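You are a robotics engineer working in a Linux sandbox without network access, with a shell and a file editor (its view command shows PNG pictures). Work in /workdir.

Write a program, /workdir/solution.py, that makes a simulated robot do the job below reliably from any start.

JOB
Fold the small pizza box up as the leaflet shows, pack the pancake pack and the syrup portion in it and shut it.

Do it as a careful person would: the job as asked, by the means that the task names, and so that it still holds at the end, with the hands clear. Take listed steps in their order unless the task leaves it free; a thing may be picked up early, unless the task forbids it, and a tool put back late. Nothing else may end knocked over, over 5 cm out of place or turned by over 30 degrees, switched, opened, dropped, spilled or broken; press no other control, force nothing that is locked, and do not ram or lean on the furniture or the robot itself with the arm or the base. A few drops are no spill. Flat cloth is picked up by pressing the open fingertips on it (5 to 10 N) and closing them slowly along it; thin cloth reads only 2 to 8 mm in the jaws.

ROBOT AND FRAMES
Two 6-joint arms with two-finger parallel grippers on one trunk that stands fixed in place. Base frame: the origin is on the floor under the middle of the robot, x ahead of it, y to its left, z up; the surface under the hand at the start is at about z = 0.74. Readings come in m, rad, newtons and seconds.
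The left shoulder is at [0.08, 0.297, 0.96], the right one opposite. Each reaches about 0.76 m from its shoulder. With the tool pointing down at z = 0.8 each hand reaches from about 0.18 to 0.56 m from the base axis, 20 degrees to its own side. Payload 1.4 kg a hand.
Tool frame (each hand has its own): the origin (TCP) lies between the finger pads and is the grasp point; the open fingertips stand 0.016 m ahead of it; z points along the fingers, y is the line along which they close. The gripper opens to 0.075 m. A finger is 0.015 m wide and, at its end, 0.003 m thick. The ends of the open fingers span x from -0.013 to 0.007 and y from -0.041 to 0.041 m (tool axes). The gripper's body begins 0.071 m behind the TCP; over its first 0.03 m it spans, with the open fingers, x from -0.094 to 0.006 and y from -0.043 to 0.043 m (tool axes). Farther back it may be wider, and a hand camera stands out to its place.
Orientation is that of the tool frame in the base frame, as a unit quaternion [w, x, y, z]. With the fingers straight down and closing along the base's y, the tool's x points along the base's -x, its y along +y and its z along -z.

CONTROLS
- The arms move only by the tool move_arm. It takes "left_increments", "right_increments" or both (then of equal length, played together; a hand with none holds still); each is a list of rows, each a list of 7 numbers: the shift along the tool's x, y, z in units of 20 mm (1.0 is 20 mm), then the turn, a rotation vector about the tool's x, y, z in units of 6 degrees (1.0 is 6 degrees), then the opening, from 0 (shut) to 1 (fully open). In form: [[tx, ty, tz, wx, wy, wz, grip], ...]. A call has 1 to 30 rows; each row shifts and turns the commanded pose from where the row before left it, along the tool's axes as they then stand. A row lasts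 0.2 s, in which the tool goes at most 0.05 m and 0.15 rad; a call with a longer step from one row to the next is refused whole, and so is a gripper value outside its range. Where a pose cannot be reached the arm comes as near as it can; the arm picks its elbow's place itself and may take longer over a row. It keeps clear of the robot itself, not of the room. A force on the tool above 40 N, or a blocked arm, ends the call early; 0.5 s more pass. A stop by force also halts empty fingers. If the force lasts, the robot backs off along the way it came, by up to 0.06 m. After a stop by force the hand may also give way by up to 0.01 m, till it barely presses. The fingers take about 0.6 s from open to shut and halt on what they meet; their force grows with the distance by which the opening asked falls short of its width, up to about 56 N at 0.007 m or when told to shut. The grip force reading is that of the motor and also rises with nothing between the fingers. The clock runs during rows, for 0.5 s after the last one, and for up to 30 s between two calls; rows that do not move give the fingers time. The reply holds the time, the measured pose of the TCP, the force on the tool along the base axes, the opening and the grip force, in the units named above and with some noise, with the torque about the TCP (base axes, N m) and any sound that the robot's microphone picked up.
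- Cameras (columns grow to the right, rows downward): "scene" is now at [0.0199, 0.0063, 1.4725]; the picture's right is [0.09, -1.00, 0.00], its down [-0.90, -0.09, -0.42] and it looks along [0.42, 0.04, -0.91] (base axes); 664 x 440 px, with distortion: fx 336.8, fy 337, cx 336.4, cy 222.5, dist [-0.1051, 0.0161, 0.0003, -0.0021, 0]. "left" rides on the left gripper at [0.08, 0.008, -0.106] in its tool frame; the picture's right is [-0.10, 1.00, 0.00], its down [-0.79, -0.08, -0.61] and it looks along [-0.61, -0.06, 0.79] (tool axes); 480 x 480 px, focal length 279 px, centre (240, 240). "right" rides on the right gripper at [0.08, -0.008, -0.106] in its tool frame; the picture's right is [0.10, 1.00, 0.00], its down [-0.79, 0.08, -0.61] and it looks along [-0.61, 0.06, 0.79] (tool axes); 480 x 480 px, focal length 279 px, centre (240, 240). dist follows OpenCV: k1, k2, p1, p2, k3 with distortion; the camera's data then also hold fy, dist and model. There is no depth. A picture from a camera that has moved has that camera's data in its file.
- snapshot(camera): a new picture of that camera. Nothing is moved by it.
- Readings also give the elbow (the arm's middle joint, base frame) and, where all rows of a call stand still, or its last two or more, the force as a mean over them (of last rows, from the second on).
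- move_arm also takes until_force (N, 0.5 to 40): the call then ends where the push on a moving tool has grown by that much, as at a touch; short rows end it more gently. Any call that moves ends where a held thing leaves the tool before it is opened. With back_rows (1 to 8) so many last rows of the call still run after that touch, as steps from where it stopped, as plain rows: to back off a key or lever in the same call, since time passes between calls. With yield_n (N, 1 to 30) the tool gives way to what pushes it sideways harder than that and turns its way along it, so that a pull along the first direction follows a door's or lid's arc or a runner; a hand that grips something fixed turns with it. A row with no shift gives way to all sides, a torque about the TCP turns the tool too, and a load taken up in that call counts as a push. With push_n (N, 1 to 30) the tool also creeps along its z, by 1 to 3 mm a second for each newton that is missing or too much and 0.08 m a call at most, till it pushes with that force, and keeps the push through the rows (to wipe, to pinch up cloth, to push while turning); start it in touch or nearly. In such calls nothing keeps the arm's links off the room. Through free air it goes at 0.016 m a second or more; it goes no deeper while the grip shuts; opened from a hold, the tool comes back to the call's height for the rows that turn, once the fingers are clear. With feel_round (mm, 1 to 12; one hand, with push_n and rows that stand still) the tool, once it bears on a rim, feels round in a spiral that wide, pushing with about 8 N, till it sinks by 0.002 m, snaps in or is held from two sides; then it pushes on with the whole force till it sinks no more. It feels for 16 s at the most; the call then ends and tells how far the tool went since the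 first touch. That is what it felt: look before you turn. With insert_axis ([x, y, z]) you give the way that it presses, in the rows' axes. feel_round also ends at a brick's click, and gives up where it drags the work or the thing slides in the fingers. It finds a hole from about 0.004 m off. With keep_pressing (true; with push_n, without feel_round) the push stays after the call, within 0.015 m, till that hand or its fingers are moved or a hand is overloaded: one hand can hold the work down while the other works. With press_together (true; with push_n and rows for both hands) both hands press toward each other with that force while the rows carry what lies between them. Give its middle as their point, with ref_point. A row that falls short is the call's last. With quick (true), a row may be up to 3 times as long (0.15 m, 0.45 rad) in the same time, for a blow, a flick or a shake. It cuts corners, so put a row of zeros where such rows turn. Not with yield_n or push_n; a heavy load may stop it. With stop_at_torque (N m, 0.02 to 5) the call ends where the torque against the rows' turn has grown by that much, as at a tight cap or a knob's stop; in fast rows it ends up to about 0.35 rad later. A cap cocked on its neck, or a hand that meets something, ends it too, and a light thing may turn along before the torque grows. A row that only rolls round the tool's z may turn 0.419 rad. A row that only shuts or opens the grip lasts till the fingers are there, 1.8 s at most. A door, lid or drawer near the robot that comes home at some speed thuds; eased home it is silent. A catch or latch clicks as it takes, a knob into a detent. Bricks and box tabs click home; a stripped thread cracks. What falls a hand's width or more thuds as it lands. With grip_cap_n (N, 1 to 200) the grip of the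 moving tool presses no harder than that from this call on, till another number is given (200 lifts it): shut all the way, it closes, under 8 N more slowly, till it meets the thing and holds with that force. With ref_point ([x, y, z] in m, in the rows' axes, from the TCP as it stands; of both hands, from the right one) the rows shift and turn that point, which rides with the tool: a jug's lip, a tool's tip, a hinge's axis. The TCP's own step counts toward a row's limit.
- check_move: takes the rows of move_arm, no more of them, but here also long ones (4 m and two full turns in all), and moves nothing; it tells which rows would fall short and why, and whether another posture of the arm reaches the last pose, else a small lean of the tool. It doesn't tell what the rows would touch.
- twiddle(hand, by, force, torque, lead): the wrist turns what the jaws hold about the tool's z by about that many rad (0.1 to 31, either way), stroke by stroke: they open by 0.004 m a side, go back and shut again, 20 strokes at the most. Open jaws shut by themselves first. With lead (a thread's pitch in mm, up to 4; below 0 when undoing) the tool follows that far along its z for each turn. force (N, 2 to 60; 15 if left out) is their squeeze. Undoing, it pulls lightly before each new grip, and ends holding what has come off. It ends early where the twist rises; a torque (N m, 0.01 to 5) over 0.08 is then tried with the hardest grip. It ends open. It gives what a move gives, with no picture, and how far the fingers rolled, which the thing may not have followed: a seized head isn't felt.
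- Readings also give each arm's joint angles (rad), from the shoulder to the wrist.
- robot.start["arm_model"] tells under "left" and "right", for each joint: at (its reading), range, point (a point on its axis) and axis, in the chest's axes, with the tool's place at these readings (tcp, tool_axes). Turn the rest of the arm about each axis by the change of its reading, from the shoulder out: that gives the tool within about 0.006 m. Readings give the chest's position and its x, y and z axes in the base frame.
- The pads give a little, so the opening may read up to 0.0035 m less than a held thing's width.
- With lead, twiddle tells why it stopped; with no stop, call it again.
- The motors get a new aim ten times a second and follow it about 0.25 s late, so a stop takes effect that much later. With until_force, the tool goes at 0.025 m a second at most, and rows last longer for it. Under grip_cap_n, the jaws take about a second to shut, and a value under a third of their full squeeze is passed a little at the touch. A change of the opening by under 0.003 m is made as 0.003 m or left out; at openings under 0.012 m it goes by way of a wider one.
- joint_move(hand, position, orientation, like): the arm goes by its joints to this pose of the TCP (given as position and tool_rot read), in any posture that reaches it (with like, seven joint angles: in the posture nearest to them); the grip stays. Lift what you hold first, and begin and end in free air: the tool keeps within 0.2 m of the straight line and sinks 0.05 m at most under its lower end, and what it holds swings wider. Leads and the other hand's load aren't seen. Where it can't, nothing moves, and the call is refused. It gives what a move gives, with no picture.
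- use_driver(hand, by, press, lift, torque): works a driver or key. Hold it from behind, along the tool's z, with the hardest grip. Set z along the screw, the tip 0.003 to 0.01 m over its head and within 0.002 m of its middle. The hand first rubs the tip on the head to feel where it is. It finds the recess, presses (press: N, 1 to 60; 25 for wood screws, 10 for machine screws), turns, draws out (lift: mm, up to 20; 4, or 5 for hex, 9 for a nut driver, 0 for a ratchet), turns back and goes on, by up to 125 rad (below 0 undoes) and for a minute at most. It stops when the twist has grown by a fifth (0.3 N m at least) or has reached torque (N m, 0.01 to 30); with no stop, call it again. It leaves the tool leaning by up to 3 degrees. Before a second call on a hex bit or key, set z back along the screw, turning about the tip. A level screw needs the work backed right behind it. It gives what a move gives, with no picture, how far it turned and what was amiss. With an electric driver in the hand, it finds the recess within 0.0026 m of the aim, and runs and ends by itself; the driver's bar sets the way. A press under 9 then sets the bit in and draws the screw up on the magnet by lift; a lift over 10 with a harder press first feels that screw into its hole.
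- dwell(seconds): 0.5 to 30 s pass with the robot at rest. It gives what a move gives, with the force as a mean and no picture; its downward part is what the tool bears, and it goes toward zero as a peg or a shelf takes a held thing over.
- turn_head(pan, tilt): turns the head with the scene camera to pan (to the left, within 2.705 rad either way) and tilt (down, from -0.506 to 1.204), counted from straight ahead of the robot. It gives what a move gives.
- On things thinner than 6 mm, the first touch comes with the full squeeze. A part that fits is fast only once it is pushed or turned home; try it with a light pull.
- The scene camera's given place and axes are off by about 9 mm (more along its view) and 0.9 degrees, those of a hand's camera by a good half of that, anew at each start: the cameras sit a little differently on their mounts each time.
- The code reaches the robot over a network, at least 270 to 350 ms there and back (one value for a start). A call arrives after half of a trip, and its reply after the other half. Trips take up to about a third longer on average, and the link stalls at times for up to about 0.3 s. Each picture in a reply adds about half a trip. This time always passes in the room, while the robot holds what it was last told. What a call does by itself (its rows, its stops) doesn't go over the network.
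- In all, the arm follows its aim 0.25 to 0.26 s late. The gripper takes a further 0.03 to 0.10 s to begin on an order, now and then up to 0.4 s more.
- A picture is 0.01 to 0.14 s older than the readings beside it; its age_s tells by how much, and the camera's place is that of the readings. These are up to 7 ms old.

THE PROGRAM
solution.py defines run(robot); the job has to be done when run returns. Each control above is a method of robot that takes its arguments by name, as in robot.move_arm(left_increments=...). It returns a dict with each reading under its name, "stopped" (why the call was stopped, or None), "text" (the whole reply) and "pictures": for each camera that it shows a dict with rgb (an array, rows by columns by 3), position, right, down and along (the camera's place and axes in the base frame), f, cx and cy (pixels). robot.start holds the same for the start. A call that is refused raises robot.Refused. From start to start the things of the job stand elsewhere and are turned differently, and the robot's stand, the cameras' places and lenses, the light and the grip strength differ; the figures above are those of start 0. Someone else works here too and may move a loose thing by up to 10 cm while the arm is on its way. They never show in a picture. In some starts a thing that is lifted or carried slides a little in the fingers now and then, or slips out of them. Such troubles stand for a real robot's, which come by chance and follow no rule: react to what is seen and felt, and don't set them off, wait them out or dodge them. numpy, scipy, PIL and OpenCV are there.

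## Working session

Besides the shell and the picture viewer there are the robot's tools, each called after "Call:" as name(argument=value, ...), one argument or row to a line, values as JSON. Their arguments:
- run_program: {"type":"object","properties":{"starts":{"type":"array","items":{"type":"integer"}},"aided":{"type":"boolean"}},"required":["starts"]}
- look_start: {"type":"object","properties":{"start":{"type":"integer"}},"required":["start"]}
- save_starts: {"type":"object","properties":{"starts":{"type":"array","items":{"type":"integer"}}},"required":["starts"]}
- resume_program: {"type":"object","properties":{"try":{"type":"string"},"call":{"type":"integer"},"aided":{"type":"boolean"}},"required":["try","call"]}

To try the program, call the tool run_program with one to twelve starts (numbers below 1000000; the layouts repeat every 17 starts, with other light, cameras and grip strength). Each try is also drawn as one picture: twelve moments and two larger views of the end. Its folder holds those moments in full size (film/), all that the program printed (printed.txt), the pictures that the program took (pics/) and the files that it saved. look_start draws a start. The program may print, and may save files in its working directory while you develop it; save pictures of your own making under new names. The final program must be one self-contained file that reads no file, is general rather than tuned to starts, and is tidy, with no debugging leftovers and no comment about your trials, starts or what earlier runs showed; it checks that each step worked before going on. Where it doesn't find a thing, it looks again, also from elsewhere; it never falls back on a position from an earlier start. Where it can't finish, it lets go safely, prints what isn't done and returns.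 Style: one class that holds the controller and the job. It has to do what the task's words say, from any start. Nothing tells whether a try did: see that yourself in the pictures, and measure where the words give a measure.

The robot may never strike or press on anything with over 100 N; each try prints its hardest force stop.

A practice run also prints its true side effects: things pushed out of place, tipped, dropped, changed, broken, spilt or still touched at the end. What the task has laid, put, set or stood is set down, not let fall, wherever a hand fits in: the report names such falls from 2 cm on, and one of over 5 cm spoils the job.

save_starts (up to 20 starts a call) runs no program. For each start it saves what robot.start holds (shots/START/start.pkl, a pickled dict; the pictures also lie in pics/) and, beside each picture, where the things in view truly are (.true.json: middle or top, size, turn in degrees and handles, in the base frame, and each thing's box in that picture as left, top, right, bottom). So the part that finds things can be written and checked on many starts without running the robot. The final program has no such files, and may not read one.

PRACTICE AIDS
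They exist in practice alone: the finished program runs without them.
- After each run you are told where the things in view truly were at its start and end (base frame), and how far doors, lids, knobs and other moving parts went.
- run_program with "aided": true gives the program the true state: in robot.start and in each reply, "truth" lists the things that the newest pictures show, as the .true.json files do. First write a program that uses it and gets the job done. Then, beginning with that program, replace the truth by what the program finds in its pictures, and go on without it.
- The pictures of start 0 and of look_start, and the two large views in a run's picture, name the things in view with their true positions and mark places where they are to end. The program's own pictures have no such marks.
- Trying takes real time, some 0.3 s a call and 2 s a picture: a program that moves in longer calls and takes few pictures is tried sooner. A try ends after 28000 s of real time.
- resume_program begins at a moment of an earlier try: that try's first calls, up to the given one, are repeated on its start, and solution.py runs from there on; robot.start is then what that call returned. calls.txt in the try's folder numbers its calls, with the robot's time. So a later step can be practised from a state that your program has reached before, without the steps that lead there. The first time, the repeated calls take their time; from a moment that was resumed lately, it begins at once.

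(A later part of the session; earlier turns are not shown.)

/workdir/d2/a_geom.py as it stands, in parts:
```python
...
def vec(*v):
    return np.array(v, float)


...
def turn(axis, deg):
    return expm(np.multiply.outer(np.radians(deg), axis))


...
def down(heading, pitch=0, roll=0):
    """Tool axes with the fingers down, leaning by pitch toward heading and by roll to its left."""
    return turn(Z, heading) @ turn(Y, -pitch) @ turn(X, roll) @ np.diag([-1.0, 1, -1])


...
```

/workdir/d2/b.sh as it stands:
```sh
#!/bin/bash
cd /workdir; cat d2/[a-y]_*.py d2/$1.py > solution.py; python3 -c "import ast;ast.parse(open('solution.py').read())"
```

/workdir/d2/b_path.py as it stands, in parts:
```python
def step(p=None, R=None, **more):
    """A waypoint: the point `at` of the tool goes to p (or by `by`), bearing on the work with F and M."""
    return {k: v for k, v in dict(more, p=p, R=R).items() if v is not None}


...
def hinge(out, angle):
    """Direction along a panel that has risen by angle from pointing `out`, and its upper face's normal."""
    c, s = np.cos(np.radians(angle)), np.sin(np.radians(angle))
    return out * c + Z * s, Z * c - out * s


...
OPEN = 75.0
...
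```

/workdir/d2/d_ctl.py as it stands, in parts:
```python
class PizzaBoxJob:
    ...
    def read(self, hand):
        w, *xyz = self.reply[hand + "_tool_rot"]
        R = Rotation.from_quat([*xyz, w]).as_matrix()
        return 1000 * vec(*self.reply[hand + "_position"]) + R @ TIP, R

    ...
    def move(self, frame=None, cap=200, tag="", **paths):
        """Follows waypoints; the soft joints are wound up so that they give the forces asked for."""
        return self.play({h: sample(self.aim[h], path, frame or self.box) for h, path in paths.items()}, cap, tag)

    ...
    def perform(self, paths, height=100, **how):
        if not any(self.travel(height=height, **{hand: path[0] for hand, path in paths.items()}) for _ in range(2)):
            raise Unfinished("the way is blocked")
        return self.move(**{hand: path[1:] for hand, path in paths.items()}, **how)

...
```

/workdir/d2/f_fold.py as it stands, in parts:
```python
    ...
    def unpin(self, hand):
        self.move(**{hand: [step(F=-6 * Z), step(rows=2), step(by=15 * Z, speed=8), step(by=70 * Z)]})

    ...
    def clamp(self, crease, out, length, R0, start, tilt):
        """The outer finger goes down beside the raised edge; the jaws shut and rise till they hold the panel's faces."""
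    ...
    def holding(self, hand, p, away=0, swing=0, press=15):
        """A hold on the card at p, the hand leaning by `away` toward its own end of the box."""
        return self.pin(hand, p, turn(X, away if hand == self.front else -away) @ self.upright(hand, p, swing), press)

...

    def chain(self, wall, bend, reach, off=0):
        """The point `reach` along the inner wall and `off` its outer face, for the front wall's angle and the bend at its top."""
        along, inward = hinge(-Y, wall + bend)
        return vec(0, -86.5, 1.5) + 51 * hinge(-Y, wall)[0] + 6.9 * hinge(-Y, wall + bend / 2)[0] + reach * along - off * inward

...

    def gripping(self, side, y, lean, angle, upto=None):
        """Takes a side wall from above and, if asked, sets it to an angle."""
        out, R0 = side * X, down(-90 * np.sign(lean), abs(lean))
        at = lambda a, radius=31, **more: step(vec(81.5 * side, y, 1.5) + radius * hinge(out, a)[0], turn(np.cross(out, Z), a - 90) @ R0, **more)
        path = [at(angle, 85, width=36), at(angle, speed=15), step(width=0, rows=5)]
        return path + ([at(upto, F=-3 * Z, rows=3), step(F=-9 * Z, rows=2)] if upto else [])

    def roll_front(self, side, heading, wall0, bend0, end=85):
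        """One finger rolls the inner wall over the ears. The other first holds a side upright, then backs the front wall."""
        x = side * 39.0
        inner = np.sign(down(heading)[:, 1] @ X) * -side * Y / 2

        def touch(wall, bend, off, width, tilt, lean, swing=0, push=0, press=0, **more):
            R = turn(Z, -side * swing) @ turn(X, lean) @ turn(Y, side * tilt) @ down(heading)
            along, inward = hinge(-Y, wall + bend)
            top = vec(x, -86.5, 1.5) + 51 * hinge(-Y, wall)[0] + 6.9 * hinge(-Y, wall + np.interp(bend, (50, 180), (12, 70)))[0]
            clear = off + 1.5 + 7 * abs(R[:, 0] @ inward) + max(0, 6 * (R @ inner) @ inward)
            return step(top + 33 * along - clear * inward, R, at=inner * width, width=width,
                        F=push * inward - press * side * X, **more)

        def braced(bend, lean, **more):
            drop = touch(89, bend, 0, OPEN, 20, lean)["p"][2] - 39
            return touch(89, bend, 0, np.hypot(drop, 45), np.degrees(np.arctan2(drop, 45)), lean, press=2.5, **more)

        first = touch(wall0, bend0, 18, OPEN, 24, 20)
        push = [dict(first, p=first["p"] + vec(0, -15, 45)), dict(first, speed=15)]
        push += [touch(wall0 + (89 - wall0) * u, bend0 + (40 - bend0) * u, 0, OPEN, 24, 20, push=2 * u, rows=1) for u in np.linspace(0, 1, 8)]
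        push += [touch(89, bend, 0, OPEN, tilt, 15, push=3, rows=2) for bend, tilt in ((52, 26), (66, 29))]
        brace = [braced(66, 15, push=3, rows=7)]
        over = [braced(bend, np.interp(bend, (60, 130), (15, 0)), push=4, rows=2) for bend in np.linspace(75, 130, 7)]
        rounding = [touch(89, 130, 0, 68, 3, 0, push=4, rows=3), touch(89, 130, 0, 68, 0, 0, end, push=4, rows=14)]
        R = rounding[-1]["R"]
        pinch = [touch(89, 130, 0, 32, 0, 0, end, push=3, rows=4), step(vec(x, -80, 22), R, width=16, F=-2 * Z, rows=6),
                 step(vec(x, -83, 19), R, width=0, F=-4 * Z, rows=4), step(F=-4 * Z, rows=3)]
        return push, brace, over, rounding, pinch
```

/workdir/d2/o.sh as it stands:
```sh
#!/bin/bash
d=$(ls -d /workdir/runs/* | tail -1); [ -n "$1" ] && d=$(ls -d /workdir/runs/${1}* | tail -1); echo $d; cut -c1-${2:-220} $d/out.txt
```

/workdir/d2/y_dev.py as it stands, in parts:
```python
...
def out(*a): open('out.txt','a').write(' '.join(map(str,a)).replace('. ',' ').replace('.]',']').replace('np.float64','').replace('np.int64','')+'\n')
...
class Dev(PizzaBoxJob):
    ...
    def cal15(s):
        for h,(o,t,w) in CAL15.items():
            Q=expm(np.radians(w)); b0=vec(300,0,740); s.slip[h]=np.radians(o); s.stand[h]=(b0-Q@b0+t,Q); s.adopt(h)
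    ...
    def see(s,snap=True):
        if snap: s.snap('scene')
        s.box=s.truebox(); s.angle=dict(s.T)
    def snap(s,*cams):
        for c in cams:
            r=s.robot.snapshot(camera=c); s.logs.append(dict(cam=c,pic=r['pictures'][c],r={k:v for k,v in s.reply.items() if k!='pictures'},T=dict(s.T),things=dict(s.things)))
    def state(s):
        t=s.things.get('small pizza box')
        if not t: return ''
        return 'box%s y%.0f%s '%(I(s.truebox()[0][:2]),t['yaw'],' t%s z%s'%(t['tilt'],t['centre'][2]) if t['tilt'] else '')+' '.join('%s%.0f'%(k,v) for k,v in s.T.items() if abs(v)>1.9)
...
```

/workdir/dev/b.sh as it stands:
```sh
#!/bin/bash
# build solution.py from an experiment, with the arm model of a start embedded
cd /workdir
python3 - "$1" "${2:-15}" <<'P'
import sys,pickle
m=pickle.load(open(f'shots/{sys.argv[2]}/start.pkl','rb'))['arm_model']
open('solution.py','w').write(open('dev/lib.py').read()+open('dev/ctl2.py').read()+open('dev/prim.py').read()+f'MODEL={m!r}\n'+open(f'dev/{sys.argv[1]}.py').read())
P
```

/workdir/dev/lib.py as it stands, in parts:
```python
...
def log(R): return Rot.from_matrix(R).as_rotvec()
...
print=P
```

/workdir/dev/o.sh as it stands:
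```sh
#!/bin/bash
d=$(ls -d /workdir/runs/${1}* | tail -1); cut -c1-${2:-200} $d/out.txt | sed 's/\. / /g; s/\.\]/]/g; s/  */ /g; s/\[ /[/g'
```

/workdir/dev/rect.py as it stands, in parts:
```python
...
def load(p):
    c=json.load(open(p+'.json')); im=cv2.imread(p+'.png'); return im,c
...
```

```bash
cd /workdir; d2/o.sh 042 260; cat runs/042_start15/calls.txt | tail -32; ls runs/042_start15; ls start0/pics; cat shots/15/pics/*scene*.true.json 2>/dev/null | head -c 3500
```

```text
/workdir/runs/042_start15
hold[5] r[-82 52 35] e[-1 2 3] F[1 -3 -11] w2/58 | box[394 39] y156 RS70 RB71 RF75 FW40 IW19 LS89 LF85 
push[9] l[75 -54 56] e[3 -2 -2] F[-3 3 -5] w75/0 | box[394 39] y156 RS72 RB71 RF99 FW91 WT16 IW47 LS89 LF90 
brace[10] l[63 -54 57] e[2 -2 -1] F[-3 3 -4] w58/1 | box[394 39] y156 RS86 RB71 RF90 FW90 WT16 IW47 LS89 LF90 
over[11] l[60 -52 52] e[-2 -3 0] F[-4 2 -4] w52/0 | box[394 39] y156 RS91 RB71 RF90 FW90 WT18 IW62 LS89 LF90 
over[12] l[59 -53 51] e[-3 -4 4] F[-4 2 -6] w48/0 | box[394 39] y156 RS92 RB71 RF90 FW90 WT20 IW73 LS90 LF90 
over[13] l[58 -57 46] e[-3 -6 3] F[-6 -1 -5] w45/0 | box[395 39] y156 RS92 RB71 RF90 FW90 WT21 IW97 LS90 LF90 
over[14] l[58 -58 44] e[-4 -5 4] F[-5 -1 -6] w46/1 | box[395 39] y156 RS92 RB71 RF90 FW90 WT21 IW106 LS90 LF90 
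round[15] l[62 -58 40] e[-11 -5 1] F[3 -1 -3] w68/0 | box[396 39] y155 RS87 RB71 RF89 FW85 WT18 IW110 LS90 LF89 
round[16] l[41 -96 40] e[-4 -8 2] F[-2 -1 -4] w68/1 | box[396 39] y155 RS88 RB71 RF89 FW86 WT18 IW116 LS90 LF89 
pinch[17] l[39 -78 39] e[-2 -7 1] F[-1 0 -2] w31/3 | box[397 40] y155 RS86 RB71 RF89 FW88 WT15 IW119 LS90 LF90 
pinch[18] l[41 -82 38] e[2 -2 16] F[-1 1 -9] w18/18 | box[397 40] y155 RS86 RB71 RF90 FW90 WT24 IW127 LS90 LF90 
pinch[19] l[41 -83 38] e[2 0 19] F[0 1 -13] w16/21 | box[397 40] y155 RS87 RB71 RF90 FW90 WT32 IW126 LS90 LF90 
pinch[20] l[41 -84 37] e[2 -1 18] F[-2 -1 -11] w13/21 | box[397 40] y155 RS87 RB71 RF90 FW90 WT40 IW126 LS90 LF90 
loose[23] l[40 -80 36] e[1 0 16] F[-3 0 -12] w22/1 | box[397 40] y155 RS87 RB71 RF90 FW89 WT34 IW116 LS90 LF90 LB72 
hard[24] l[45 -84 28] e[6 -1 8] F[2 -2 -5] w9/58 r[0 -1 -6] | box[395 40] y157 RS88 RB71 RF90 FW91 WT56 IW123 LS90 LF90 LB72 
  tight {'arms': 9}
rock[25] l[45 -82 27] e[6 1 7] F[-3 5 -11] w9/58 r[4 -2 -6] | box[395 39] y157 RS88 RB71 RF90 FW90 WT59 IW120 LS90 LF90 LB72 
rock[26] l[46 -83 27] e[7 0 7] F[1 -5 -12] w9/58 r[-4 -1 -7] | box[395 40] y158 RS88 RB71 RF90 FW90 WT56 IW122 LS90 LF90 LB72 
rock[27] l[46 -83 27] e[7 0 7] F[0 -2 -12] w8/58 r[0 -1 -7] | box[395 40] y158 RS88 RB71 RF90 FW90 WT60 IW120 LS90 LF90 LB72 
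open[29] r[-83 50 91] e[-2 -1 -2] F[-2 -1 0] w30/0 | box[405 42] y164 RS88 RB71 RF90 FW90 WT59 IW120 LS90 LF90 LB72 
[(-224, 38, -60, -90, 0), (-224, 38, -60, -120, 0), (-224, 30, -60, -90, 0), (-224, 30, -60, -120, 0), (-225, 38, -60, -60, 0), (-225, 30, -60, -60, 0), (-226, 38, -60, 180, 0), (-226, 30, -60, 180, 0)]
lean[30] l[45 -83 27] e[-6 -1 3] F[3 1 0] w16/2 | box[410 46] y166 RS88 RB71 RF90 FW90 WT51 IW117 LS88 LF90 LB72 
  tight {'r reach': -225, 'r joints': -5}
UNFINISHED there is no room for the next move
146 492.7 s move_arm
147 493.1 s snapshot
148 493.6 s snapshot
149 494.8 s move_arm
150 496.0 s joint_move
151 499.3 s move_arm
152 503.8 s move_arm
153 504.9 s move_arm
154 506.0 s joint_move
155 509.4 s move_arm
156 513.5 s move_arm
157 515.9 s move_arm
158 517.6 s move_arm
159 519.3 s move_arm
160 521.1 s move_arm
161 522.4 s move_arm
162 523.9 s move_arm
163 527.6 s move_arm
164 530.1 s move_arm
165 532.1 s move_arm
166 533.7 s move_arm
167 535.4 s move_arm
168 535.9 s snapshot
169 536.5 s snapshot
170 539.4 s move_arm
171 541.5 s move_arm
172 543.5 s move_arm
173 545.7 s move_arm
174 547.8 s move_arm
175 548.2 s snapshot
176 550.9 s move_arm
177 553.7 s move_arm
calls.txt
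film
film.png
log.pkl
out.txt
pics
printed.txt
solution.py
000_left.json
000_left.png
000_right.json
000_right.png
000_scene.json
000_scene.png
{"time_s": 0.0, "things": [{"name": "small pizza box", "centre": [0.366, 0.077, 0.741], "size": [0.163, 0.173, 0.003], "yaw": -177.0, "tilt": 0, "foot_top_z": [0.74, 0.743], "box": [294, 188, 369, 252]}, {"name": "pancake pack", "centre": [0.451, 0.386, 0.751], "size": [0.115, 0.052, 0.022], "yaw": 76.0, "tilt": 0, "foot_top_z": [0.74, 0.762], "box": [202, 161, 248, 192]}, {"name": "small pizza box inside", "top": [0.366, 0.075, 0.743], "size": [0.136, 0.136], "yaw": -177.0}, {"name": "syrup portion", "centre": [0.339, -0.407, 0.749], "size": [0.048, 0.048, 0.018], "yaw": 131.0, "tilt": 0, "foot_top_z": [0.74, 0.758], "box": [516, 241, 536, 260]}, {"name": "small pizza box lid flap", "centre": [0.384, -0.244, 0.741], "handles": [[0.385, -0.258, 0.741]], "moves": "turns", "axis": [-1.0, -0.06, 0.0], "pivot": [0.383, -0.223, 0.741], "now": 0.0, "shut_open": [90.0, 0.0], "box": [450, 203, 470, 255]}, {"name": "small pizza box right lid wing", "centre": [0.282, -0.151, 0.741], "handles": [[0.267, -0.164, 0.741]], "moves": "turns", "axis": [-0.06, 1.0, 0.0], "pivot": [0.301, -0.147, 0.741], "now": 0.0, "shut_open": [90.0, 0.0], "box": [390, 252, 451, 274]}, {"name": "small pizza box inner wall", "centre": [0.356, 0.246, 0.741], "handles": [[0.355, 0.263, 0.741]], "moves": "turns", "axis": [1.0, 0.06, 0.0], "pivot": [0.357, 0.221, 0.741], "now": -0.0, "shut_open": [90.0, 0.0], "box": [252, 187, 281, 243]}, {"name": "small pizza box wall top", "centre": [0.358, 0.218, 0.741], "moves": "turns", "axis": [1.0, 0.06, 0.0], "pivot": [0.358, 0.214, 0.741], "now": -0.0, "shut_open": [90.0, 0.0], "box": [272, 188, 284, 243]}, {"name": "small pizza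 box lid", "centre": [0.378, -0.142, 0.741], "moves": "turns", "axis": [-1.0, -0.06, 0.0], "pivot": [0.373, -0.061, 0.741], "now": 0.0, "shut_open": [90.0, 0.0], "box": [387, 196, 454, 258]}, {"name": "small pizza box right front ear", "centre": [0.252, 0.183, 0.741], "handles": [[0.255, 0.206, 0.741]], "moves": "turns", "axis": [1.0, 0.06, 0.0], "pivot": [0.253, 0.154, 0.741], "now": -0.0, "shut_open": [90.0, 0.0], "box": [269, 245, 295, 265]}, {"name": "small pizza box front wall", "centre": [0.359, 0.189, 0.741], "moves": "turns", "axis": [1.0, 0.06, 0.0], "pivot": [0.361, 0.163, 0.741], "now": -0.0, "shut_open": [90.0, 0.0], "box": [274, 187, 303, 247]}, {"name": "small pizza box left lid wing", "centre": [0.475, -0.14, 0.741], "handles": [[0.491, -0.151, 0.741]], "moves": "turns", "axis": [0.06, -1.0, 0.0], "pivot": [0.455, -0.138, 0.741], "now": 0.0, "shut_open": [90.0, 0.0], "box": [391, 183, 447, 200]}]}
```

View /workdir/start0/pics/000_scene.png

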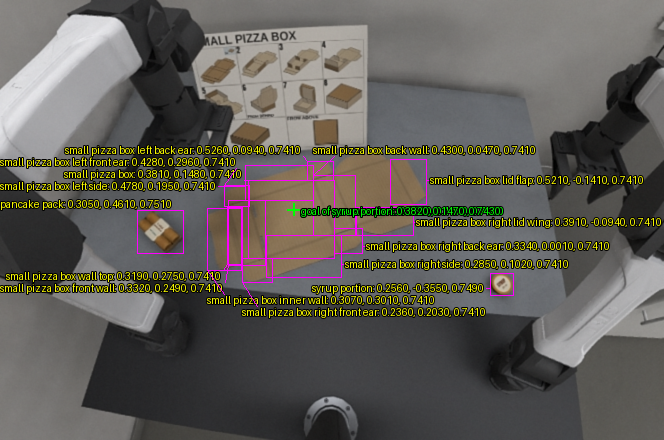

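```bash
cd /workdir; cat > d2/e10.py <<'E'
def experiment(j):
    j.cal15(); j.see()
    j.move(tag='off',left=[step(width=30,rows=4)])
    j.move(tag='off',left=[step(by=70*Z)])
    j.snap('left','right'); j.see(); out(j.state())
E
d2/b.sh e10; python3 - <<'E'
import pickle
L=pickle.load(open('/workdir/runs/042_start15/log.pkl','rb'))
for l in L:
    if 'tag' in l and l['tag'] in('hard','rock'): print(l['r']['text'][:900]); break
E
```

```text
time_s: 541.5
left_position: [0.3898, 0.1279, 0.784]
left_tool_rot: [0.01, 0.186, 0.982, 0.018]
left_ft_force: [0.7, -2.3, 4.9]
left_moment: [0.58, 0.27, -1.06]
left_grip_width: 0.0088
left_finger_force: 57.9
left_joint angles: [0.487, 0.738, 0.0, 1.616, 0.777, 1.611, 0.112]
left_elbow: [0.235, 0.208, 1.1549]
right_position: [0.4489, -0.0581, 0.7841]
right_tool_rot: [0.137, -0.555, 0.812, 0.122]
right_ft_force: [0.7, 0.8, 8.2]
right_moment: [-0.32, 0.37, 0.25]
right_grip_width: 0.002
right_finger_force: 58.0
right_joint angles: [0.518, 0.789, 0.0, 1.515, 0.578, 1.307, -0.648]
right_elbow: [0.24, -0.1969, 1.146]
left joints allow a turn about the tool's z of: [2.269, -1.92]
chest position: [-0.0003, -0.0001, 0.9601]
chest axes: [[1.0, 0.0, 0.0001], [0.0, 1.0, 0.0], [-0.0001, 0.0, 1.0]]
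head pan, tilt: [0.131, 1.122]
stops so far: 2
```

Call:
resume_program(
  try="042",
  call=177,
  aided=true,
)

```text
refused: try: one of 031_start15, 032_start15, 033_start15, 034_start15, 035_start15, 036_start15, 037_start15, 038_start15, 039_start15, 040_start15, 041_start15, 042_start15
```

Call:
resume_program(
  try="042_start15",
  call=177,
  aided=true,
)

```text
start 15: the program ran to its end; ended at 560 s after 6 calls; force stops 0; side effects: pancake box front is still touched; pancake box inner is still touched; picture: runs/043_start15/film.png
truly, at the start (base frame, m): small pizza box middle [0.366, 0.077, 0.741], turned -177.0 degrees; pancake pack middle [0.451, 0.386, 0.751], turned 76.0 degrees; small pizza box inside top [0.366, 0.075, 0.743], turned -177.0 degrees; syrup portion middle [0.339, -0.407, 0.749], turned 131.0 degrees; small pizza box lid flap middle [0.384, -0.244, 0.741], turned to 0.0 degrees (shut 90.0, open 0.0); small pizza box right lid wing middle [0.282, -0.151, 0.741], turned to 0.0 degrees (shut 90.0, open 0.0); small pizza box inner wall middle [0.356, 0.246, 0.741], turned to -0.0 degrees (shut 90.0, open 0.0); small pizza box wall top middle [0.358, 0.218, 0.741], turned to -0.0 degrees (shut 90.0, open 0.0); small pizza box lid middle [0.378, -0.142, 0.741], turned to 0.0 degrees (shut 90.0, open 0.0); small pizza box right front ear middle [0.252, 0.183, 0.741], turned to -0.0 degrees (shut 90.0, open 0.0); small pizza box front wall middle [0.359, 0.189, 0.741], turned to -0.0 degrees (shut 90.0, open 0.0); small pizza box left lid wing middle [0.475, -0.14, 0.741], turned to 0.0 degrees (shut 90.0, open 0.0)
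truly, at the end (base frame, m): small pizza box middle [0.403, 0.058, 0.784], turned 167.0 degrees; small pizza box inside top [0.402, 0.056, 0.785], turned 167.0 degrees; syrup portion middle [0.339, -0.407, 0.749], turned 131.0 degrees; small pizza box right front ear middle [0.373, 0.146, 0.828], turned to 89.4 degrees (shut 90.0, open 0.0); small pizza box left back ear middle [0.436, -0.047, 0.792], turned to 71.8 degrees (shut 90.0, open 0.0); small pizza box inner wall middle [0.422, 0.118, 0.83], turned to 103.2 degrees (shut 90.0, open 0.0); small pizza box wall top middle [0.427, 0.133, 0.849], turned to 40.6 degrees (shut 90.0, open 0.0); small pizza box front wall middle [0.425, 0.138, 0.822], turned to 87.6 degrees (shut 90.0, open 0.0); small pizza box right side middle [0.324, 0.073, 0.818], turned to 87.2 degrees (shut 90.0, open 0.0); small pizza box back wall middle [0.376, -0.05, 0.769], turned to 1.4 degrees (shut 90.0, open 0.0); small pizza box left side middle [0.485, 0.035, 0.801], turned to 87.2 degrees (shut 90.0, open 0.0); small pizza box left front ear middle [0.476, 0.122, 0.817], turned to 89.4 degrees (shut 90.0, open 0.0); small pizza box right back ear middle [0.328, -0.023, 0.803], turned to 70.5 degrees (shut 90.0, open 0.0); small pizza box left lid wing middle [0.444, -0.178, 0.748], turned to 0.4 degrees (shut 90.0, open 0.0); small pizza box lid middle [0.351, -0.153, 0.758], turned to 1.8 degrees (shut 90.0, open 0.0); small pizza box right lid wing middle [0.256, -0.135, 0.768], turned to 0.1 degrees (shut 90.0, open 0.0)
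truly, parts that move: small pizza box lid flap turns from 90 (shut) to 0 (open) degrees: 0 at the start, 0 to 0.1 on the way, 0.1 at the end; small pizza box right lid wing turns from 90 (shut) to 0 (open) degrees: 0 at the start, 0 to 0.1 on the way, 0.1 at the end; small pizza box inner wall turns from 90 (shut) to 0 (open) degrees: -0 at the start, -0 to 127 on the way, 103.2 at the end; small pizza box wall top turns from 90 (shut) to 0 (open) degrees: -0 at the start, -0 to 59.7 on the way, 40.6 at the end; small pizza box lid turns from 90 (shut) to 0 (open) degrees: 0 at the start, -0.1 to 1.8 on the way, 1.8 at the end; small pizza box right front ear turns from 90 (shut) to 0 (open) degrees: -0 at the start, -0 to 99.2 on the way, 89.4 at the end; small pizza box front wall turns from 90 (shut) to 0 (open) degrees: -0 at the start, -0 to 90.6 on the way, 87.6 at the end; small pizza box left lid wing turns from 90 (shut) to 0 (open) degrees: 0 at the start, 0 to 0.4 on the way, 0.4 at the end
```

```bash
cd /workdir; python3 - <<'E'
s=open('d2/f_fold.py').read()
a=s.index('    def roll_front'); 
s=s[:a]+'''    def roll_front(self, side, heading, wall0, bend0, end=85, near=11):
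        """One finger rolls the inner wall over the ears. The other first holds a side upright, then backs the front wall."""
        x = side * 39.0
        inner = np.sign(down(heading)[:, 1] @ X) * -side * Y / 2

        def touch(wall, bend, radius, off, width, tilt, lean, swing=0, push=0, press=0, drag=0, **more):
            R = turn(Z, -side * swing) @ turn(X, lean) @ turn(Y, side * tilt) @ down(heading)
            along, inward = hinge(-Y, wall + bend)
            top = vec(x, -86.5, 1.5) + 51 * hinge(-Y, wall)[0] + 6.9 * hinge(-Y, wall + min(90, 0.6 * bend))[0]
            corner = 7 * R[:, 0] * np.clip(5 * R[:, 0] @ inward, -1, 1)
            clear = off + 1.5 + max(0, 6 * (R @ inner) @ inward)
            return step(top + radius * along - clear * inward - corner, R, at=inner * width, width=width,
                        F=push * inward + drag * along - press * side * X, **more)

        def braced(bend, radius, lean, **more):
            drop = touch(89, bend, radius, 0, OPEN, 20, lean)["p"][2] - 39
            return touch(89, bend, radius, 0, np.hypot(drop, 45), np.degrees(np.arctan2(drop, 45)), lean, press=2.5, **more)

        first = touch(wall0, bend0, 16, 18, OPEN, 24, 20)
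        push = [dict(first, p=first["p"] + vec(0, -15, 45)), dict(first, speed=15)]
        push += [touch(wall0 + (89 - wall0) * u, bend0 + (35 - bend0) * u, 16, 0, OPEN, 24, 20, push=3 * u, rows=1) for u in np.linspace(0, 1, 8)]
        brace = [braced(50, 14, 15, push=5, rows=7)]
        over = [braced(bend, near, np.interp(bend, (60, 130), (15, 0)), push=np.interp(bend, (50, 100), (6, 12)), drag=2, rows=2) for bend in np.linspace(65, 140, 6)]
        over += [braced(140, 28, 0, push=5, drag=4, rows=5)]
        rounding = [touch(89, 140, 28, 0, 68, 3, 0, push=4, rows=3), touch(89, 140, 28, 0, 68, 0, 0, end, push=4, rows=14)]
        R = rounding[-1]["R"]
        pinch = [touch(89, 140, 28, 0, 32, 0, 0, end, push=3, rows=4), step(vec(x, -80, 22), R, width=16, F=-2 * Z, rows=6),
                 step(vec(x, -83, 19), R, width=0, F=-4 * Z, rows=4), step(F=-4 * Z, rows=3)]
        return push, brace, over, rounding, pinch
'''
open('d2/f_fold.py','w').write(s)
E
cat > d2/e9.py <<'E'
def experiment(j):
    j.cal15(); j.unsure={'left','right'}; j.see()
    j.perform({'right':j.gripping(-1,50,25,j.angle['LS'],90)},tag='hold'); j.see(False)
    push,brace,over,rounding,pinch=j.roll_front(1,-90,j.angle['FW'],j.angle['IW']+j.angle['WT'],88)
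    j.perform({'left':push},tag='push')
    j.move(tag='brace',left=brace)
    for s in over: j.move(tag='over',left=[s])
    j.snap('right')
    for s in rounding: j.move(tag='round',left=[s])
    for s in pinch: j.move(tag='pinch',cap=25,left=[s])
    j.snap('right')
    j.move(tag='open',right=[step(rows=2),step(width=30,rows=3),step(by=60*Z)])
    j.move(tag='off',left=[step(width=70,rows=4)])
    j.move(tag='off',left=[step(by=70*Z)])
    j.snap('left','right'); j.see(); out(j.state())
E
d2/b.sh e9
```

```text
(no output)
```

Call:
resume_program(
  try="039_start15",
  call=147,
  aided=true,
)

```text
start 15: the program ran to its end; ended at 546 s after 31 calls; force stops 0; side effects: none; picture: runs/044_start15/film.png
truly, at the start (base frame, m): small pizza box middle [0.366, 0.077, 0.741], turned -177.0 degrees; pancake pack middle [0.451, 0.386, 0.751], turned 76.0 degrees; small pizza box inside top [0.366, 0.075, 0.743], turned -177.0 degrees; syrup portion middle [0.339, -0.407, 0.749], turned 131.0 degrees; small pizza box lid flap middle [0.384, -0.244, 0.741], turned to 0.0 degrees (shut 90.0, open 0.0); small pizza box right lid wing middle [0.282, -0.151, 0.741], turned to 0.0 degrees (shut 90.0, open 0.0); small pizza box inner wall middle [0.356, 0.246, 0.741], turned to -0.0 degrees (shut 90.0, open 0.0); small pizza box wall top middle [0.358, 0.218, 0.741], turned to -0.0 degrees (shut 90.0, open 0.0); small pizza box lid middle [0.378, -0.142, 0.741], turned to 0.0 degrees (shut 90.0, open 0.0); small pizza box right front ear middle [0.252, 0.183, 0.741], turned to -0.0 degrees (shut 90.0, open 0.0); small pizza box front wall middle [0.359, 0.189, 0.741], turned to -0.0 degrees (shut 90.0, open 0.0); small pizza box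 left lid wing middle [0.475, -0.14, 0.741], turned to 0.0 degrees (shut 90.0, open 0.0)
truly, at the end (base frame, m): small pizza box middle [0.361, -0.058, 0.742], turned 159.0 degrees; pancake pack middle [0.451, 0.386, 0.751], turned 76.0 degrees; small pizza box inside top [0.36, -0.059, 0.743], turned 159.0 degrees; syrup portion middle [0.339, -0.407, 0.749], turned 131.0 degrees; small pizza box inner wall middle [0.407, 0.065, 0.81], turned to 19.0 degrees (shut 90.0, open 0.0); small pizza box left side middle [0.441, -0.088, 0.767], turned to 80.3 degrees (shut 90.0, open 0.0); small pizza box left front ear middle [0.446, 0.005, 0.772], turned to 79.6 degrees (shut 90.0, open 0.0); small pizza box wall top middle [0.403, 0.055, 0.784], turned to 1.4 degrees (shut 90.0, open 0.0); small pizza box right front ear middle [0.337, 0.047, 0.772], turned to 77.7 degrees (shut 90.0, open 0.0); small pizza box front wall middle [0.397, 0.038, 0.761], turned to 50.9 degrees (shut 90.0, open 0.0); small pizza box left back ear middle [0.383, -0.165, 0.771], turned to 71.8 degrees (shut 90.0, open 0.0); small pizza box right side middle [0.279, -0.027, 0.767], turned to 77.9 degrees (shut 90.0, open 0.0); small pizza box back wall middle [0.321, -0.163, 0.741], turned to -0.0 degrees (shut 90.0, open 0.0); small pizza box right back ear middle [0.271, -0.123, 0.772], turned to 70.4 degrees (shut 90.0, open 0.0); small pizza box left lid wing middle [0.372, -0.3, 0.742], turned to 0.4 degrees (shut 90.0, open 0.0); small pizza box lid middle [0.283, -0.263, 0.741], turned to 0.0 degrees (shut 90.0, open 0.0)
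truly, parts that move: small pizza box lid flap turns from 90 (shut) to 0 (open) degrees: 0 at the start, 0 to 0.1 on the way, 0.1 at the end; small pizza box right lid wing turns from 90 (shut) to 0 (open) degrees: 0 at the start, 0 to 0.1 on the way, 0.1 at the end; small pizza box inner wall turns from 90 (shut) to 0 (open) degrees: -0 at the start, -0 to 27.4 on the way, 19 at the end; small pizza box wall top turns from 90 (shut) to 0 (open) degrees: -0 at the start, -0 to 10.2 on the way, 1.4 at the end; small pizza box lid turns from 90 (shut) to 0 (open) degrees: 0 at the start, -0.1 to 0 on the way, 0 at the end; small pizza box right front ear turns from 90 (shut) to 0 (open) degrees: -0 at the start, -0 to 92.3 on the way, 77.7 at the end; small pizza box front wall turns from 90 (shut) to 0 (open) degrees: -0 at the start, -0 to 90.6 on the way, 50.9 at the end; small pizza box left lid wing turns from 90 (shut) to 0 (open) degrees: 0 at the start, 0 to 0.4 on the way, 0.4 at the end
```

```bash
cd /workdir; d2/o.sh
```

```text
/workdir/runs/044_start15
hold[5] r[-82 54 34] e[0 4 1] F[0 -4 -10] w2/58 | box[394 38] y156 RS70 RB71 RF75 FW40 IW19 LS89 LF86 
push[9] l[76 -80 54] e[3 -2 -2] F[0 3 -2] w75/0 | box[394 38] y156 RS70 RB71 RF92 FW90 WT4 IW20 LS89 LF90 
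brace[10] l[64 -82 51] e[2 -4 -2] F[-2 5 -4] w53/1 | box[394 38] y156 RS85 RB71 RF90 FW90 WT7 IW23 LS89 LF90 
over[11] l[64 -82 51] e[2 -4 0] F[-3 6 -7] w50/1 | box[394 38] y156 RS87 RB71 RF90 FW91 WT10 IW24 LS90 LF90 
over[12] l[63 -84 47] e[2 -14 -3] F[-7 8 -11] w50/0 | box[394 38] y156 RS88 RB71 RF90 FW91 WT6 IW19 LS90 LF90 
over[13] l[64 -84 48] e[2 -22 -1] F[-8 8 -16] w50/0 r[-3 -1 4] | box[394 37] y156 RS88 RB71 RF90 FW91 WT6 IW19 LS90 LF90 
over[14] l[63 -88 50] e[1 -25 3] F[-8 4 -19] w47/0 r[-4 0 4] | box[395 37] y156 RS90 RB71 RF90 FW90 WT5 IW19 LS90 LF90 
over[15] l[63 -90 52] e[2 -26 7] F[-8 2 -20] w47/0 r[-5 0 3] | box[395 37] y156 RS85 RB71 RF90 FW90 WT4 IW19 LS90 LF90 
over[16] l[78 -113 22] e[17 -48 -21] F[-2 0 -1] w47/0 r[-10 -4 5] | box[395 37] y156 RS79 RB71 RF86 FW77 WT2 IW20 LS90 LF89 
over[17] l[66 -92 27] e[5 -38 -10] F[-6 6 -4] w47/0 r[-7 -1 2] | box[395 37] y156 RS79 RB71 RF91 FW91 WT3 IW19 LS90 LF90 
round[19] l[73 -88 23] e[0 -34 -8] F[3 3 1] w68/1 r[-7 0 4] | box[393 35] y157 RS78 RB71 RF90 FW90 WT3 IW19 LS90 LF90 LB72 
round[20] l[30 -127 33] e[-12 -32 -1] F[0 3 -1] w68/0 r[-6 3 1] | box[392 35] y158 RS78 RB71 RF91 FW90 WT5 IW23 LS90 LF90 LB72 
pinch[21] l[32 -111 34] e[-8 -34 0] F[2 2 -1] w40/0 r[-6 2 1] | box[391 35] y158 RS78 RB71 RF91 FW90 WT6 IW23 LS90 LF90 LB72 
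pinch[22] l[33 -97 30] e[-6 -17 8] F[1 4 -6] w16/0 r[-3 1 0] | box[391 35] y158 RS78 RB71 RF91 FW91 WT4 IW22 LS90 LF90 LB72 
pinch[23] l[37 -93 18] e[-2 -10 -1] F[1 1 -4] | box[391 35] y158 RS78 RB71 RF91 FW90 WT6 IW27 LS90 LF90 LB72 
pinch[24] l[37 -93 18] e[-2 -10 -1] F[1 3 -3] | box[391 35] y158 RS78 RB71 RF91 FW90 WT6 IW27 LS90 LF90 LB72 
open[26] r[-78 49 90] e[3 -1 -3] F[-1 -2 0] w30/0 | box[390 31] y159 RS78 RB71 RF90 FW90 WT6 IW27 LS83 LF90 LB72 
off[27] l[40 -85 19] e[1 -2 0] F[-3 1 -1] w70/0 | box[361 -55] y160 RS78 RB71 RF81 FW59 IW20 LS80 LF82 LB72 
off[28] l[40 -85 87] e[1 -2 -2] F[2 -1 0] w70/0 | box[361 -58] y159 RS78 RB71 RF78 FW51 IW19 LS80 LF80 LB72 
box[361 -58] y159 RS78 RB70 RF78 FW51 IW19 LS80 LF80 LB72
```

```bash
cd /workdir; for e in e1 e7 e8; do echo "--- $e"; cat d2/$e.py; done; d2/o.sh 037 200 | tail -22
```

```text
--- e1
def experiment(j):
    j.cal15(); j.see()
    j.carry((400,70),148); j.park('left'); j.see(); out(j.state())
    for sg,name in ((1,'RS'),(-1,'LS')):
        h='right'; u=X*sg
        def whole(y,lean):
            o=vec(sg*81.5,y,0); R0=down(-90,lean)
            return {h:sum(j.prise(h,o,u,51,R0,10,56),[])+j.clamp(o,u,51,R0,22,20)[0]+j.swing(o,u,31,R0,70,152)}
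        y,lean=j.choose(whole,(0,40,-40),(20,28,12)); o=vec(sg*81.5,y,0); R0=down(-90,lean)
        for k in range(4):
            a=max(0,j.angle[name])
            if a>19: break
            plant,roll,leave=j.prise(h,o,u,51,R0,a,min(62,2*a+36))
            j.perform({h:plant},height=40 if k else 100); j.move(cap=14,tag='roll',**{h:roll}); j.move(tag='free',**{h:leave}); j.see(False)
        path,r=j.clamp(o,u,51,R0,j.angle[name],20)
        j.perform({h:path},height=40,tag='clamp')
        top=150 if sg>0 else 130
        j.move(tag='turn',**{h:j.swing(o,u,r,R0,70,top)})
        if sg<0:
            for k in range(3): j.reply=j.robot.dwell(seconds=10); j.show({h:0},'dwell',0)
        j.move(tag='back',**{h:j.swing(o,u,r,R0,top,100,0)})
        j.move(tag='open',**{h:[step(width=50,rows=3),step(by=60*Z)]})
        for k in range(2): j.reply=j.robot.dwell(seconds=15); j.show({h:0},'dwell',0)
        j.see()
--- e7
def experiment(j):
    j.cal15(); j.unsure={'left','right'}; j.see(); h='right'; out(j.state())
    for sg,name,top,n in ((1,'RS',140,1),(1,'RS',140,4),(-1,'LS',140,0),(-1,'LS',140,0),(-1,'LS',140,0),(-1,'LS',140,0)):
        u=X*sg
        parts=lambda y,lean:j.squeeze(vec(81.5*sg,y,0),u,51,down(-90,lean),j.angle[name],top)
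        p,c,e=parts(0,20)
        j.perform({h:p})
        j.move(cap=20,tag='press',**{h:c})
        for k in range(n): j.reply=j.robot.dwell(seconds=30)
        j.move(tag='ease',**{h:e}); j.see(False)
    j.reply=j.robot.dwell(seconds=30); j.see(); out(j.state())
--- e8
def experiment(j):
    j.cal15(); j.unsure={'left','right'}; j.see(); h='right'
    j.unpin('right'); j.perform({'left':j.holding('left',vec(0,-170,3),15,0,12)},tag='hold'); j.see()
    for side in (1,1,-1,-1):
        j.see(False); name='RB' if side>0 else 'LB'; hand='right'
        if j.angle[name]>66: continue
        up, inward = hinge(side * X, min(84, j.angle[name[0] + "S"] + 3))
        foot = vec(81.5 * side, 83.2, 1.5) + 24 * up
        parts = lambda top, lean, flip: j.twist(foot, up, Y, inward, 38, 25, flip, lean, j.angle[name], top, 60)
        take, fold, leave = parts(*j.choose(lambda *o: {hand: sum(parts(*o), [])}, (135, 125, 105, 85, 65), (0, 15, -15), (1, -1), enough=12))
        j.perform({hand: take + fold}, height=80, tag="twist"); j.move(tag="leave", **{hand: leave})
    j.unpin('left'); j.park('right'); j.see(); out(j.state())
    h='left'; o=vec(0,-141,0); u=-Y; R0=down(180,15)
    for k in range(4):
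        a=max(0,j.angle['IW']+j.angle['WT'])
        if a>17: break
        plant,roll,leave=j.prise(h,o,u,52,R0,a,min(62,2*a+40))
        j.perform({h:plant},height=40 if k else 100); j.move(cap=14,tag='roll',**{h:roll}); j.move(tag='free',**{h:leave}); j.see(False)
    path,r=j.clamp(o,u,52,R0,a,30)
    up=j.raise_front(R0,r-3.4,60,25)
    j.perform({'right':j.holding('right',vec(0,72,3),25,0,18)},tag='hold'); j.see(False)
    j.perform({h:path},height=40,tag='clamp')
    j.move(tag='up',**{h:up[:7]}); j.move(tag='up',**{h:up[7:]}); j.snap('scene')
    j.move(tag='back',**{h:[step(j.chain(60,30,r-3.4),R0,rows=6),step(width=50,rows=3),step(by=45*Z)]}); j.see(False)
    j.unpin('right'); j.see(); out(j.state())
leave[12] r[70 103 64] e[0 3 -2] F[1 -1 1] w26/0 | box[394 51] y175 LF70 RB41 LS80 RF75 RS70 
  # choose ((41.71452357973857), (135, 0, 1))
twist[14] r[63 55 33] e[0 -1 1] F[0 0 1] w2/58 | box[394 51] y175 t1 z0.743 LF70 RB135 FW-3 LS80 RF75 RS71 
leave[15] r[64 90 72] e[-1 1 -2] F[0 1 1] w26/0 | box[394 51] y175 LF70 RB71 LS80 RF75 RS72 
  # choose ((19.582284912138736), (135, 15, 1))
twist[18] r[-60 50 32] e[-3 -7 4] F[4 4 -3] w2/58 | box[393 51] y175 t1 z0.742 LF70 RB71 LB134 FW-2 LS84 RF75 RS72 
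leave[19] r[-40 91 65] e[1 1 -4] F[2 1 1] w26/0 | box[393 51] y175 LF70 RB71 LB73 LS81 RF75 RS72 
box[394 51] y175 LF70 RB71 LB73 LS81 RF75 RS72
roll[25] l[5 -151 8] e[5 3 -10] F[1 -1 -8] w28/0 | box[394 56] y175 LF69 RB71 LB72 LS81 RF75 RS72 
free[26] l[1 -166 14] e[1 -1 -2] F[0 1 1] w75/0 | box[394 55] y175 LF69 RB71 LB72 LS81 RF75 RS72 
roll[29] l[5 -152 8] e[5 2 -11] F[0 1 -10] w28/0 | box[394 59] y175 LF69 RB71 LB72 LS81 RF74 RS72 
free[30] l[2 -166 15] e[2 -2 -1] F[1 0 1] w75/0 | box[393 57] y175 LF69 RB71 LB72 LS81 RF74 RS72 
roll[33] l[6 -162 14] e[6 -8 -4] F[-1 5 -10] w45/10 | box[393 58] y175 LF68 RB71 LB72 LS81 WT10 RF74 IW24 RS72 
free[34] l[1 -166 14] e[1 -1 -2] F[0 0 1] w75/0 | box[393 54] y175 LF66 RB71 LB72 LS80 RF74 IW5 RS72 
roll[37] l[6 -160 16] e[6 -8 -5] F[-1 4 -11] w44/11 | box[392 55] y175 LF66 RB71 LB72 LS80 WT8 RF74 IW38 RS72 
free[38] l[2 -166 13] e[2 -2 -2] F[-1 0 1] w75/0 | box[392 53] y175 LF66 RB71 LB72 LS80 RF74 IW14 RS72 
hold[40] r[2 79 2] e[2 7 -1] F[0 -2 -20] | box[393 54] y175 LF66 RB71 LB72 LS80 RF74 IW14 RS72 
clamp[42] l[-1 -167 41] e[-1 -2 -3] F[0 0 0] w2/58 | box[393 54] y175 LF66 RB71 LB72 FW7 LS80 WT12 RF74 IW39 RS72 
up[43] l[-2 -130 91] e[-2 -4 0] F[-3 3 0] w2/58 | box[392 54] y175 t4 z0.747 BW4 LF69 RB71 LB72 FW36 LS77 WT12 RF74 IW37 RS72 
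up[44] l[-2 -64 102] e[-2 -2 1] F[-1 3 1] w2/58 | box[392 54] y175 t2 z0.745 BW2 LF89 RB71 LB72 FW88 LS72 WT5 RF89 IW23 RS71 
back[46] l[0 -115 142] e[0 -1 -1] F[0 -1 1] w50/0 | box[392 54] y175 LF70 RB71 LB72 FW44 LS72 RF75 IW19 RS71 
box[393 55] y175 LF70 RB71 LB72 FW44 LS72 RF75 IW19 RS71
```

```bash
cd /workdir; python3 - <<'E'
s=open('d2/f_fold.py').read()
a=s.index('    def chain'); b=s.index('    def gripping')
s=s[:a]+'''    def inner_wall(self, R0, reach, wall, top, inner, **more):
        """The pose of jaws that hold the inner wall; forces act at its crease."""
        crease = vec(0, -86.5, 1.5) + 51 * hinge(-Y, wall)[0] + 6.9 * hinge(-Y, wall + top)[0]
        return step(crease, turn(-X, wall + top + inner - 90) @ R0, at=reach * Z, **more)

    def crease_top(self, R0, reach, start, force=25, total=128):
        """Shoves the upright inner wall toward the box, so that the narrow wall top turns up under it."""
        path = [self.inner_wall(R0, reach, 0, 20 + 10 * u, start - 20 + (80 - start) * u, F=force * u * (Y - 0.2 * Z), M=-100 * X, rows=1)
                for u in np.linspace(0, 1, 7)[1:]]
        path += [self.inner_wall(R0, reach, 0, top, bend - top, F=force * (Y - 0.2 * Z), M=-60 * X, rows=2)
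                 for top, bend in np.linspace((45, 95), (110, total), 5)]
        return path

    def raise_front(self, R0, reach, bend0, bend1):
        return [self.inner_wall(R0, reach, wall, bend - 10, 10, F=push * hinge(-Y, wall)[1] - 2 * Z, rows=1)
                for wall, bend, push in np.linspace((0, bend0, 2), (92, bend1, 4), 15)[1:]]

'''+s[b:]
open('d2/f_fold.py','w').write(s)
E
cat > d2/e10.py <<'E'
def experiment(j):
    j.cal15(); j.unsure={'left','right'}; j.see()
    h='left'; o=vec(0,-141,0); u=-Y; R0=down(180,15); a=j.angle['IW']+j.angle['WT']
    path,r=j.clamp(o,u,52,R0,a,30); r-=3.4
    j.perform({'right':j.holding('right',vec(0,125,3),25,0,28)},tag='hold'); j.see(False)
    j.perform({h:path},height=40,tag='clamp')
    c=j.crease_top(R0,r,60)
    j.move(tag='crease',left=c[:6],right=[step(F=-28*Z-10*Y,rows=6)])
    for s in c[6:]: j.move(tag='crease',left=[s])
    j.snap('scene')
    j.move(tag='ease',left=[j.inner_wall(R0,r,0,75,15,F=-2*Z,rows=7)],right=[step(F=-18*Z,rows=7)])
    up=j.raise_front(R0,r,90,42)
    j.move(tag='up',**{h:up[:7]}); j.move(tag='up',**{h:up[7:]}); j.snap('scene')
    j.move(tag='back',**{h:[j.inner_wall(R0,r,50,45,15,rows=6),step(width=40,rows=3),step(by=45*hinge(-Y,110)[0])]}); j.see(False)
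    j.unpin('right'); j.see(); out(j.state())
E
d2/b.sh e10
```

```text
(no output)
```

Call:
resume_program(
  try="037_start15",
  call=126,
  aided=true,
)

```text
start 15: the program ran to its end; ended at 480 s after 18 calls; force stops 0; side effects: pancake box inner is still touched; pancake box back is still touched; picture: runs/045_start15/film.png
truly, at the start (base frame, m): small pizza box middle [0.366, 0.077, 0.741], turned -177.0 degrees; pancake pack middle [0.451, 0.386, 0.751], turned 76.0 degrees; small pizza box inside top [0.366, 0.075, 0.743], turned -177.0 degrees; syrup portion middle [0.339, -0.407, 0.749], turned 131.0 degrees; small pizza box lid flap middle [0.384, -0.244, 0.741], turned to 0.0 degrees (shut 90.0, open 0.0); small pizza box right lid wing middle [0.282, -0.151, 0.741], turned to 0.0 degrees (shut 90.0, open 0.0); small pizza box inner wall middle [0.356, 0.246, 0.741], turned to -0.0 degrees (shut 90.0, open 0.0); small pizza box wall top middle [0.358, 0.218, 0.741], turned to -0.0 degrees (shut 90.0, open 0.0); small pizza box lid middle [0.378, -0.142, 0.741], turned to 0.0 degrees (shut 90.0, open 0.0); small pizza box right front ear middle [0.252, 0.183, 0.741], turned to -0.0 degrees (shut 90.0, open 0.0); small pizza box front wall middle [0.359, 0.189, 0.741], turned to -0.0 degrees (shut 90.0, open 0.0); small pizza box left lid wing middle [0.475, -0.14, 0.741], turned to 0.0 degrees (shut 90.0, open 0.0)
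truly, at the end (base frame, m): small pizza box middle [0.383, 0.009, 0.755], turned 176.0 degrees; pancake pack middle [0.451, 0.386, 0.751], turned 76.0 degrees; small pizza box inside top [0.383, 0.007, 0.756], turned 176.0 degrees; syrup portion middle [0.331, -0.469, 0.749], turned 133.0 degrees; small pizza box back wall middle [0.375, -0.102, 0.745], turned to 6.6 degrees (shut 90.0, open 0.0); small pizza box inner wall middle [0.395, 0.144, 0.804], turned to 84.4 degrees (shut 90.0, open 0.0); small pizza box left back ear middle [0.438, -0.094, 0.771], turned to 62.9 degrees (shut 90.0, open 0.0); small pizza box wall top middle [0.394, 0.147, 0.779], turned to 6.4 degrees (shut 90.0, open 0.0); small pizza box front wall middle [0.392, 0.12, 0.771], turned to 7.6 degrees (shut 90.0, open 0.0); small pizza box right back ear middle [0.314, -0.082, 0.78], turned to 70.8 degrees (shut 90.0, open 0.0); small pizza box right front ear middle [0.329, 0.101, 0.801], turned to 73.1 degrees (shut 90.0, open 0.0); small pizza box left front ear middle [0.451, 0.095, 0.793], turned to 66.1 degrees (shut 90.0, open 0.0); small pizza box lid middle [0.367, -0.209, 0.746], turned to 0.7 degrees (shut 90.0, open 0.0); small pizza box left side middle [0.47, 0.0, 0.776], turned to 80.1 degrees (shut 90.0, open 0.0); small pizza box left lid wing middle [0.463, -0.219, 0.742], turned to 1.5 degrees (shut 90.0, open 0.0); small pizza box right side middle [0.295, 0.013, 0.784], turned to 71.7 degrees (shut 90.0, open 0.0)
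truly, parts that move: small pizza box lid flap turns from 90 (shut) to 0 (open) degrees: 0 at the start, 0 to 0.1 on the way, 0.1 at the end; small pizza box right lid wing turns from 90 (shut) to 0 (open) degrees: 0 at the start, 0 to 0.2 on the way, 0.2 at the end; small pizza box inner wall turns from 90 (shut) to 0 (open) degrees: -0 at the start, -0.5 to 97.3 on the way, 84.4 at the end; small pizza box wall top turns from 90 (shut) to 0 (open) degrees: -0 at the start, -0.8 to 14.3 on the way, 6.4 at the end; small pizza box lid turns from 90 (shut) to 0 (open) degrees: 0 at the start, -0.3 to 0.8 on the way, 0.7 at the end; small pizza box right front ear turns from 90 (shut) to 0 (open) degrees: -0 at the start, -0 to 75 on the way, 73.1 at the end; small pizza box front wall turns from 90 (shut) to 0 (open) degrees: -0 at the start, -3 to 7.6 on the way, 7.6 at the end; small pizza box left lid wing turns from 90 (shut) to 0 (open) degrees: 0 at the start, 0 to 1.5 on the way, 1.5 at the end
```

```bash
cd /workdir; d2/o.sh
```

```text
/workdir/runs/045_start15
hold[5] r[6 133 -3] e[6 8 -6] F[-2 -2 -30] | box[392 53] y175 IW14 RF74 LF66 RS72 LS80 RB71 LB72 
clamp[9] l[-2 -164 33] e[-2 -3 -3] F[3 1 -2] w2/58 | box[392 53] y175 IW46 WT12 RF74 LF66 RS72 LS80 RB71 LB72 
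crease[10] l[0 -131 40] e[-10 13 0] F[1 23 -4] w3/58 r[4 2 -1] r[5 129 -1] e[5 4 -4] F[-1 -11 -30] | box[390 54] y176 IW80 WT14 RF74 LF66 RS72 LS80 RB71 LB72 
crease[11] l[-1 -126 42] e[-11 13 1] F[3 23 -2] w4/58 r[4 2 -1] | box[390 54] y176 IW85 WT14 FW3 RF74 LF66 RS72 LS80 RB71 LB72 
crease[12] l[-1 -121 40] e[-11 12 -2] F[-3 25 -4] w4/57 r[4 2 -1] | box[390 54] y176 IW93 WT14 FW2 RF74 LF66 RS72 LS80 RB71 LB72 
crease[13] l[3 -134 45] e[-7 -7 4] F[0 1 -1] w2/58 | box[387 59] y174 IW97 WT9 FW7 RF74 LF66 RS72 LS80 RB71 LB72 [('stopped in row 2 (left ha', 'the arm was blocked; the commanded pose is now the measured one')]
crease[14] l[-14 11 41] e[-23 130 2] F[-2 9 -1] w2/58 r[30 4 -3] | box[386 -95] y174 IW87 WT4 RF73 LF66 RS72 LS80 RB70 LB71 
crease[15] l[-14 27 40] e[-24 140 4] F[-2 7 -8] w2/58 r[32 4 -3] | box[385 -108] y173 IW93 WT4 RF73 LF66 RS72 LS80 RB70 LB71 
ease[17] l[-5 -109 41] e[-15 30 -2] F[0 0 -2] w2/58 r[8 2 -1] r[-14 143 8] e[-14 18 5] F[0 0 1] r[2 2 -3] | box[386 11] y174 t2 z0.744 IW77 WT4 RF73 LF66 RS72 LS80 RB71 LB63 
up[18] l[1 -86 77] e[-8 21 -1] F[-2 3 0] w2/58 r[7 2 -1] | box[383 9] y176 t7 z0.755 IW84 WT6 FW8 RF73 LF66 RS72 LS80 RB71 LB63 BW7 
  tight {'arms': -17}
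UNFINISHED there is no room for the next move
```

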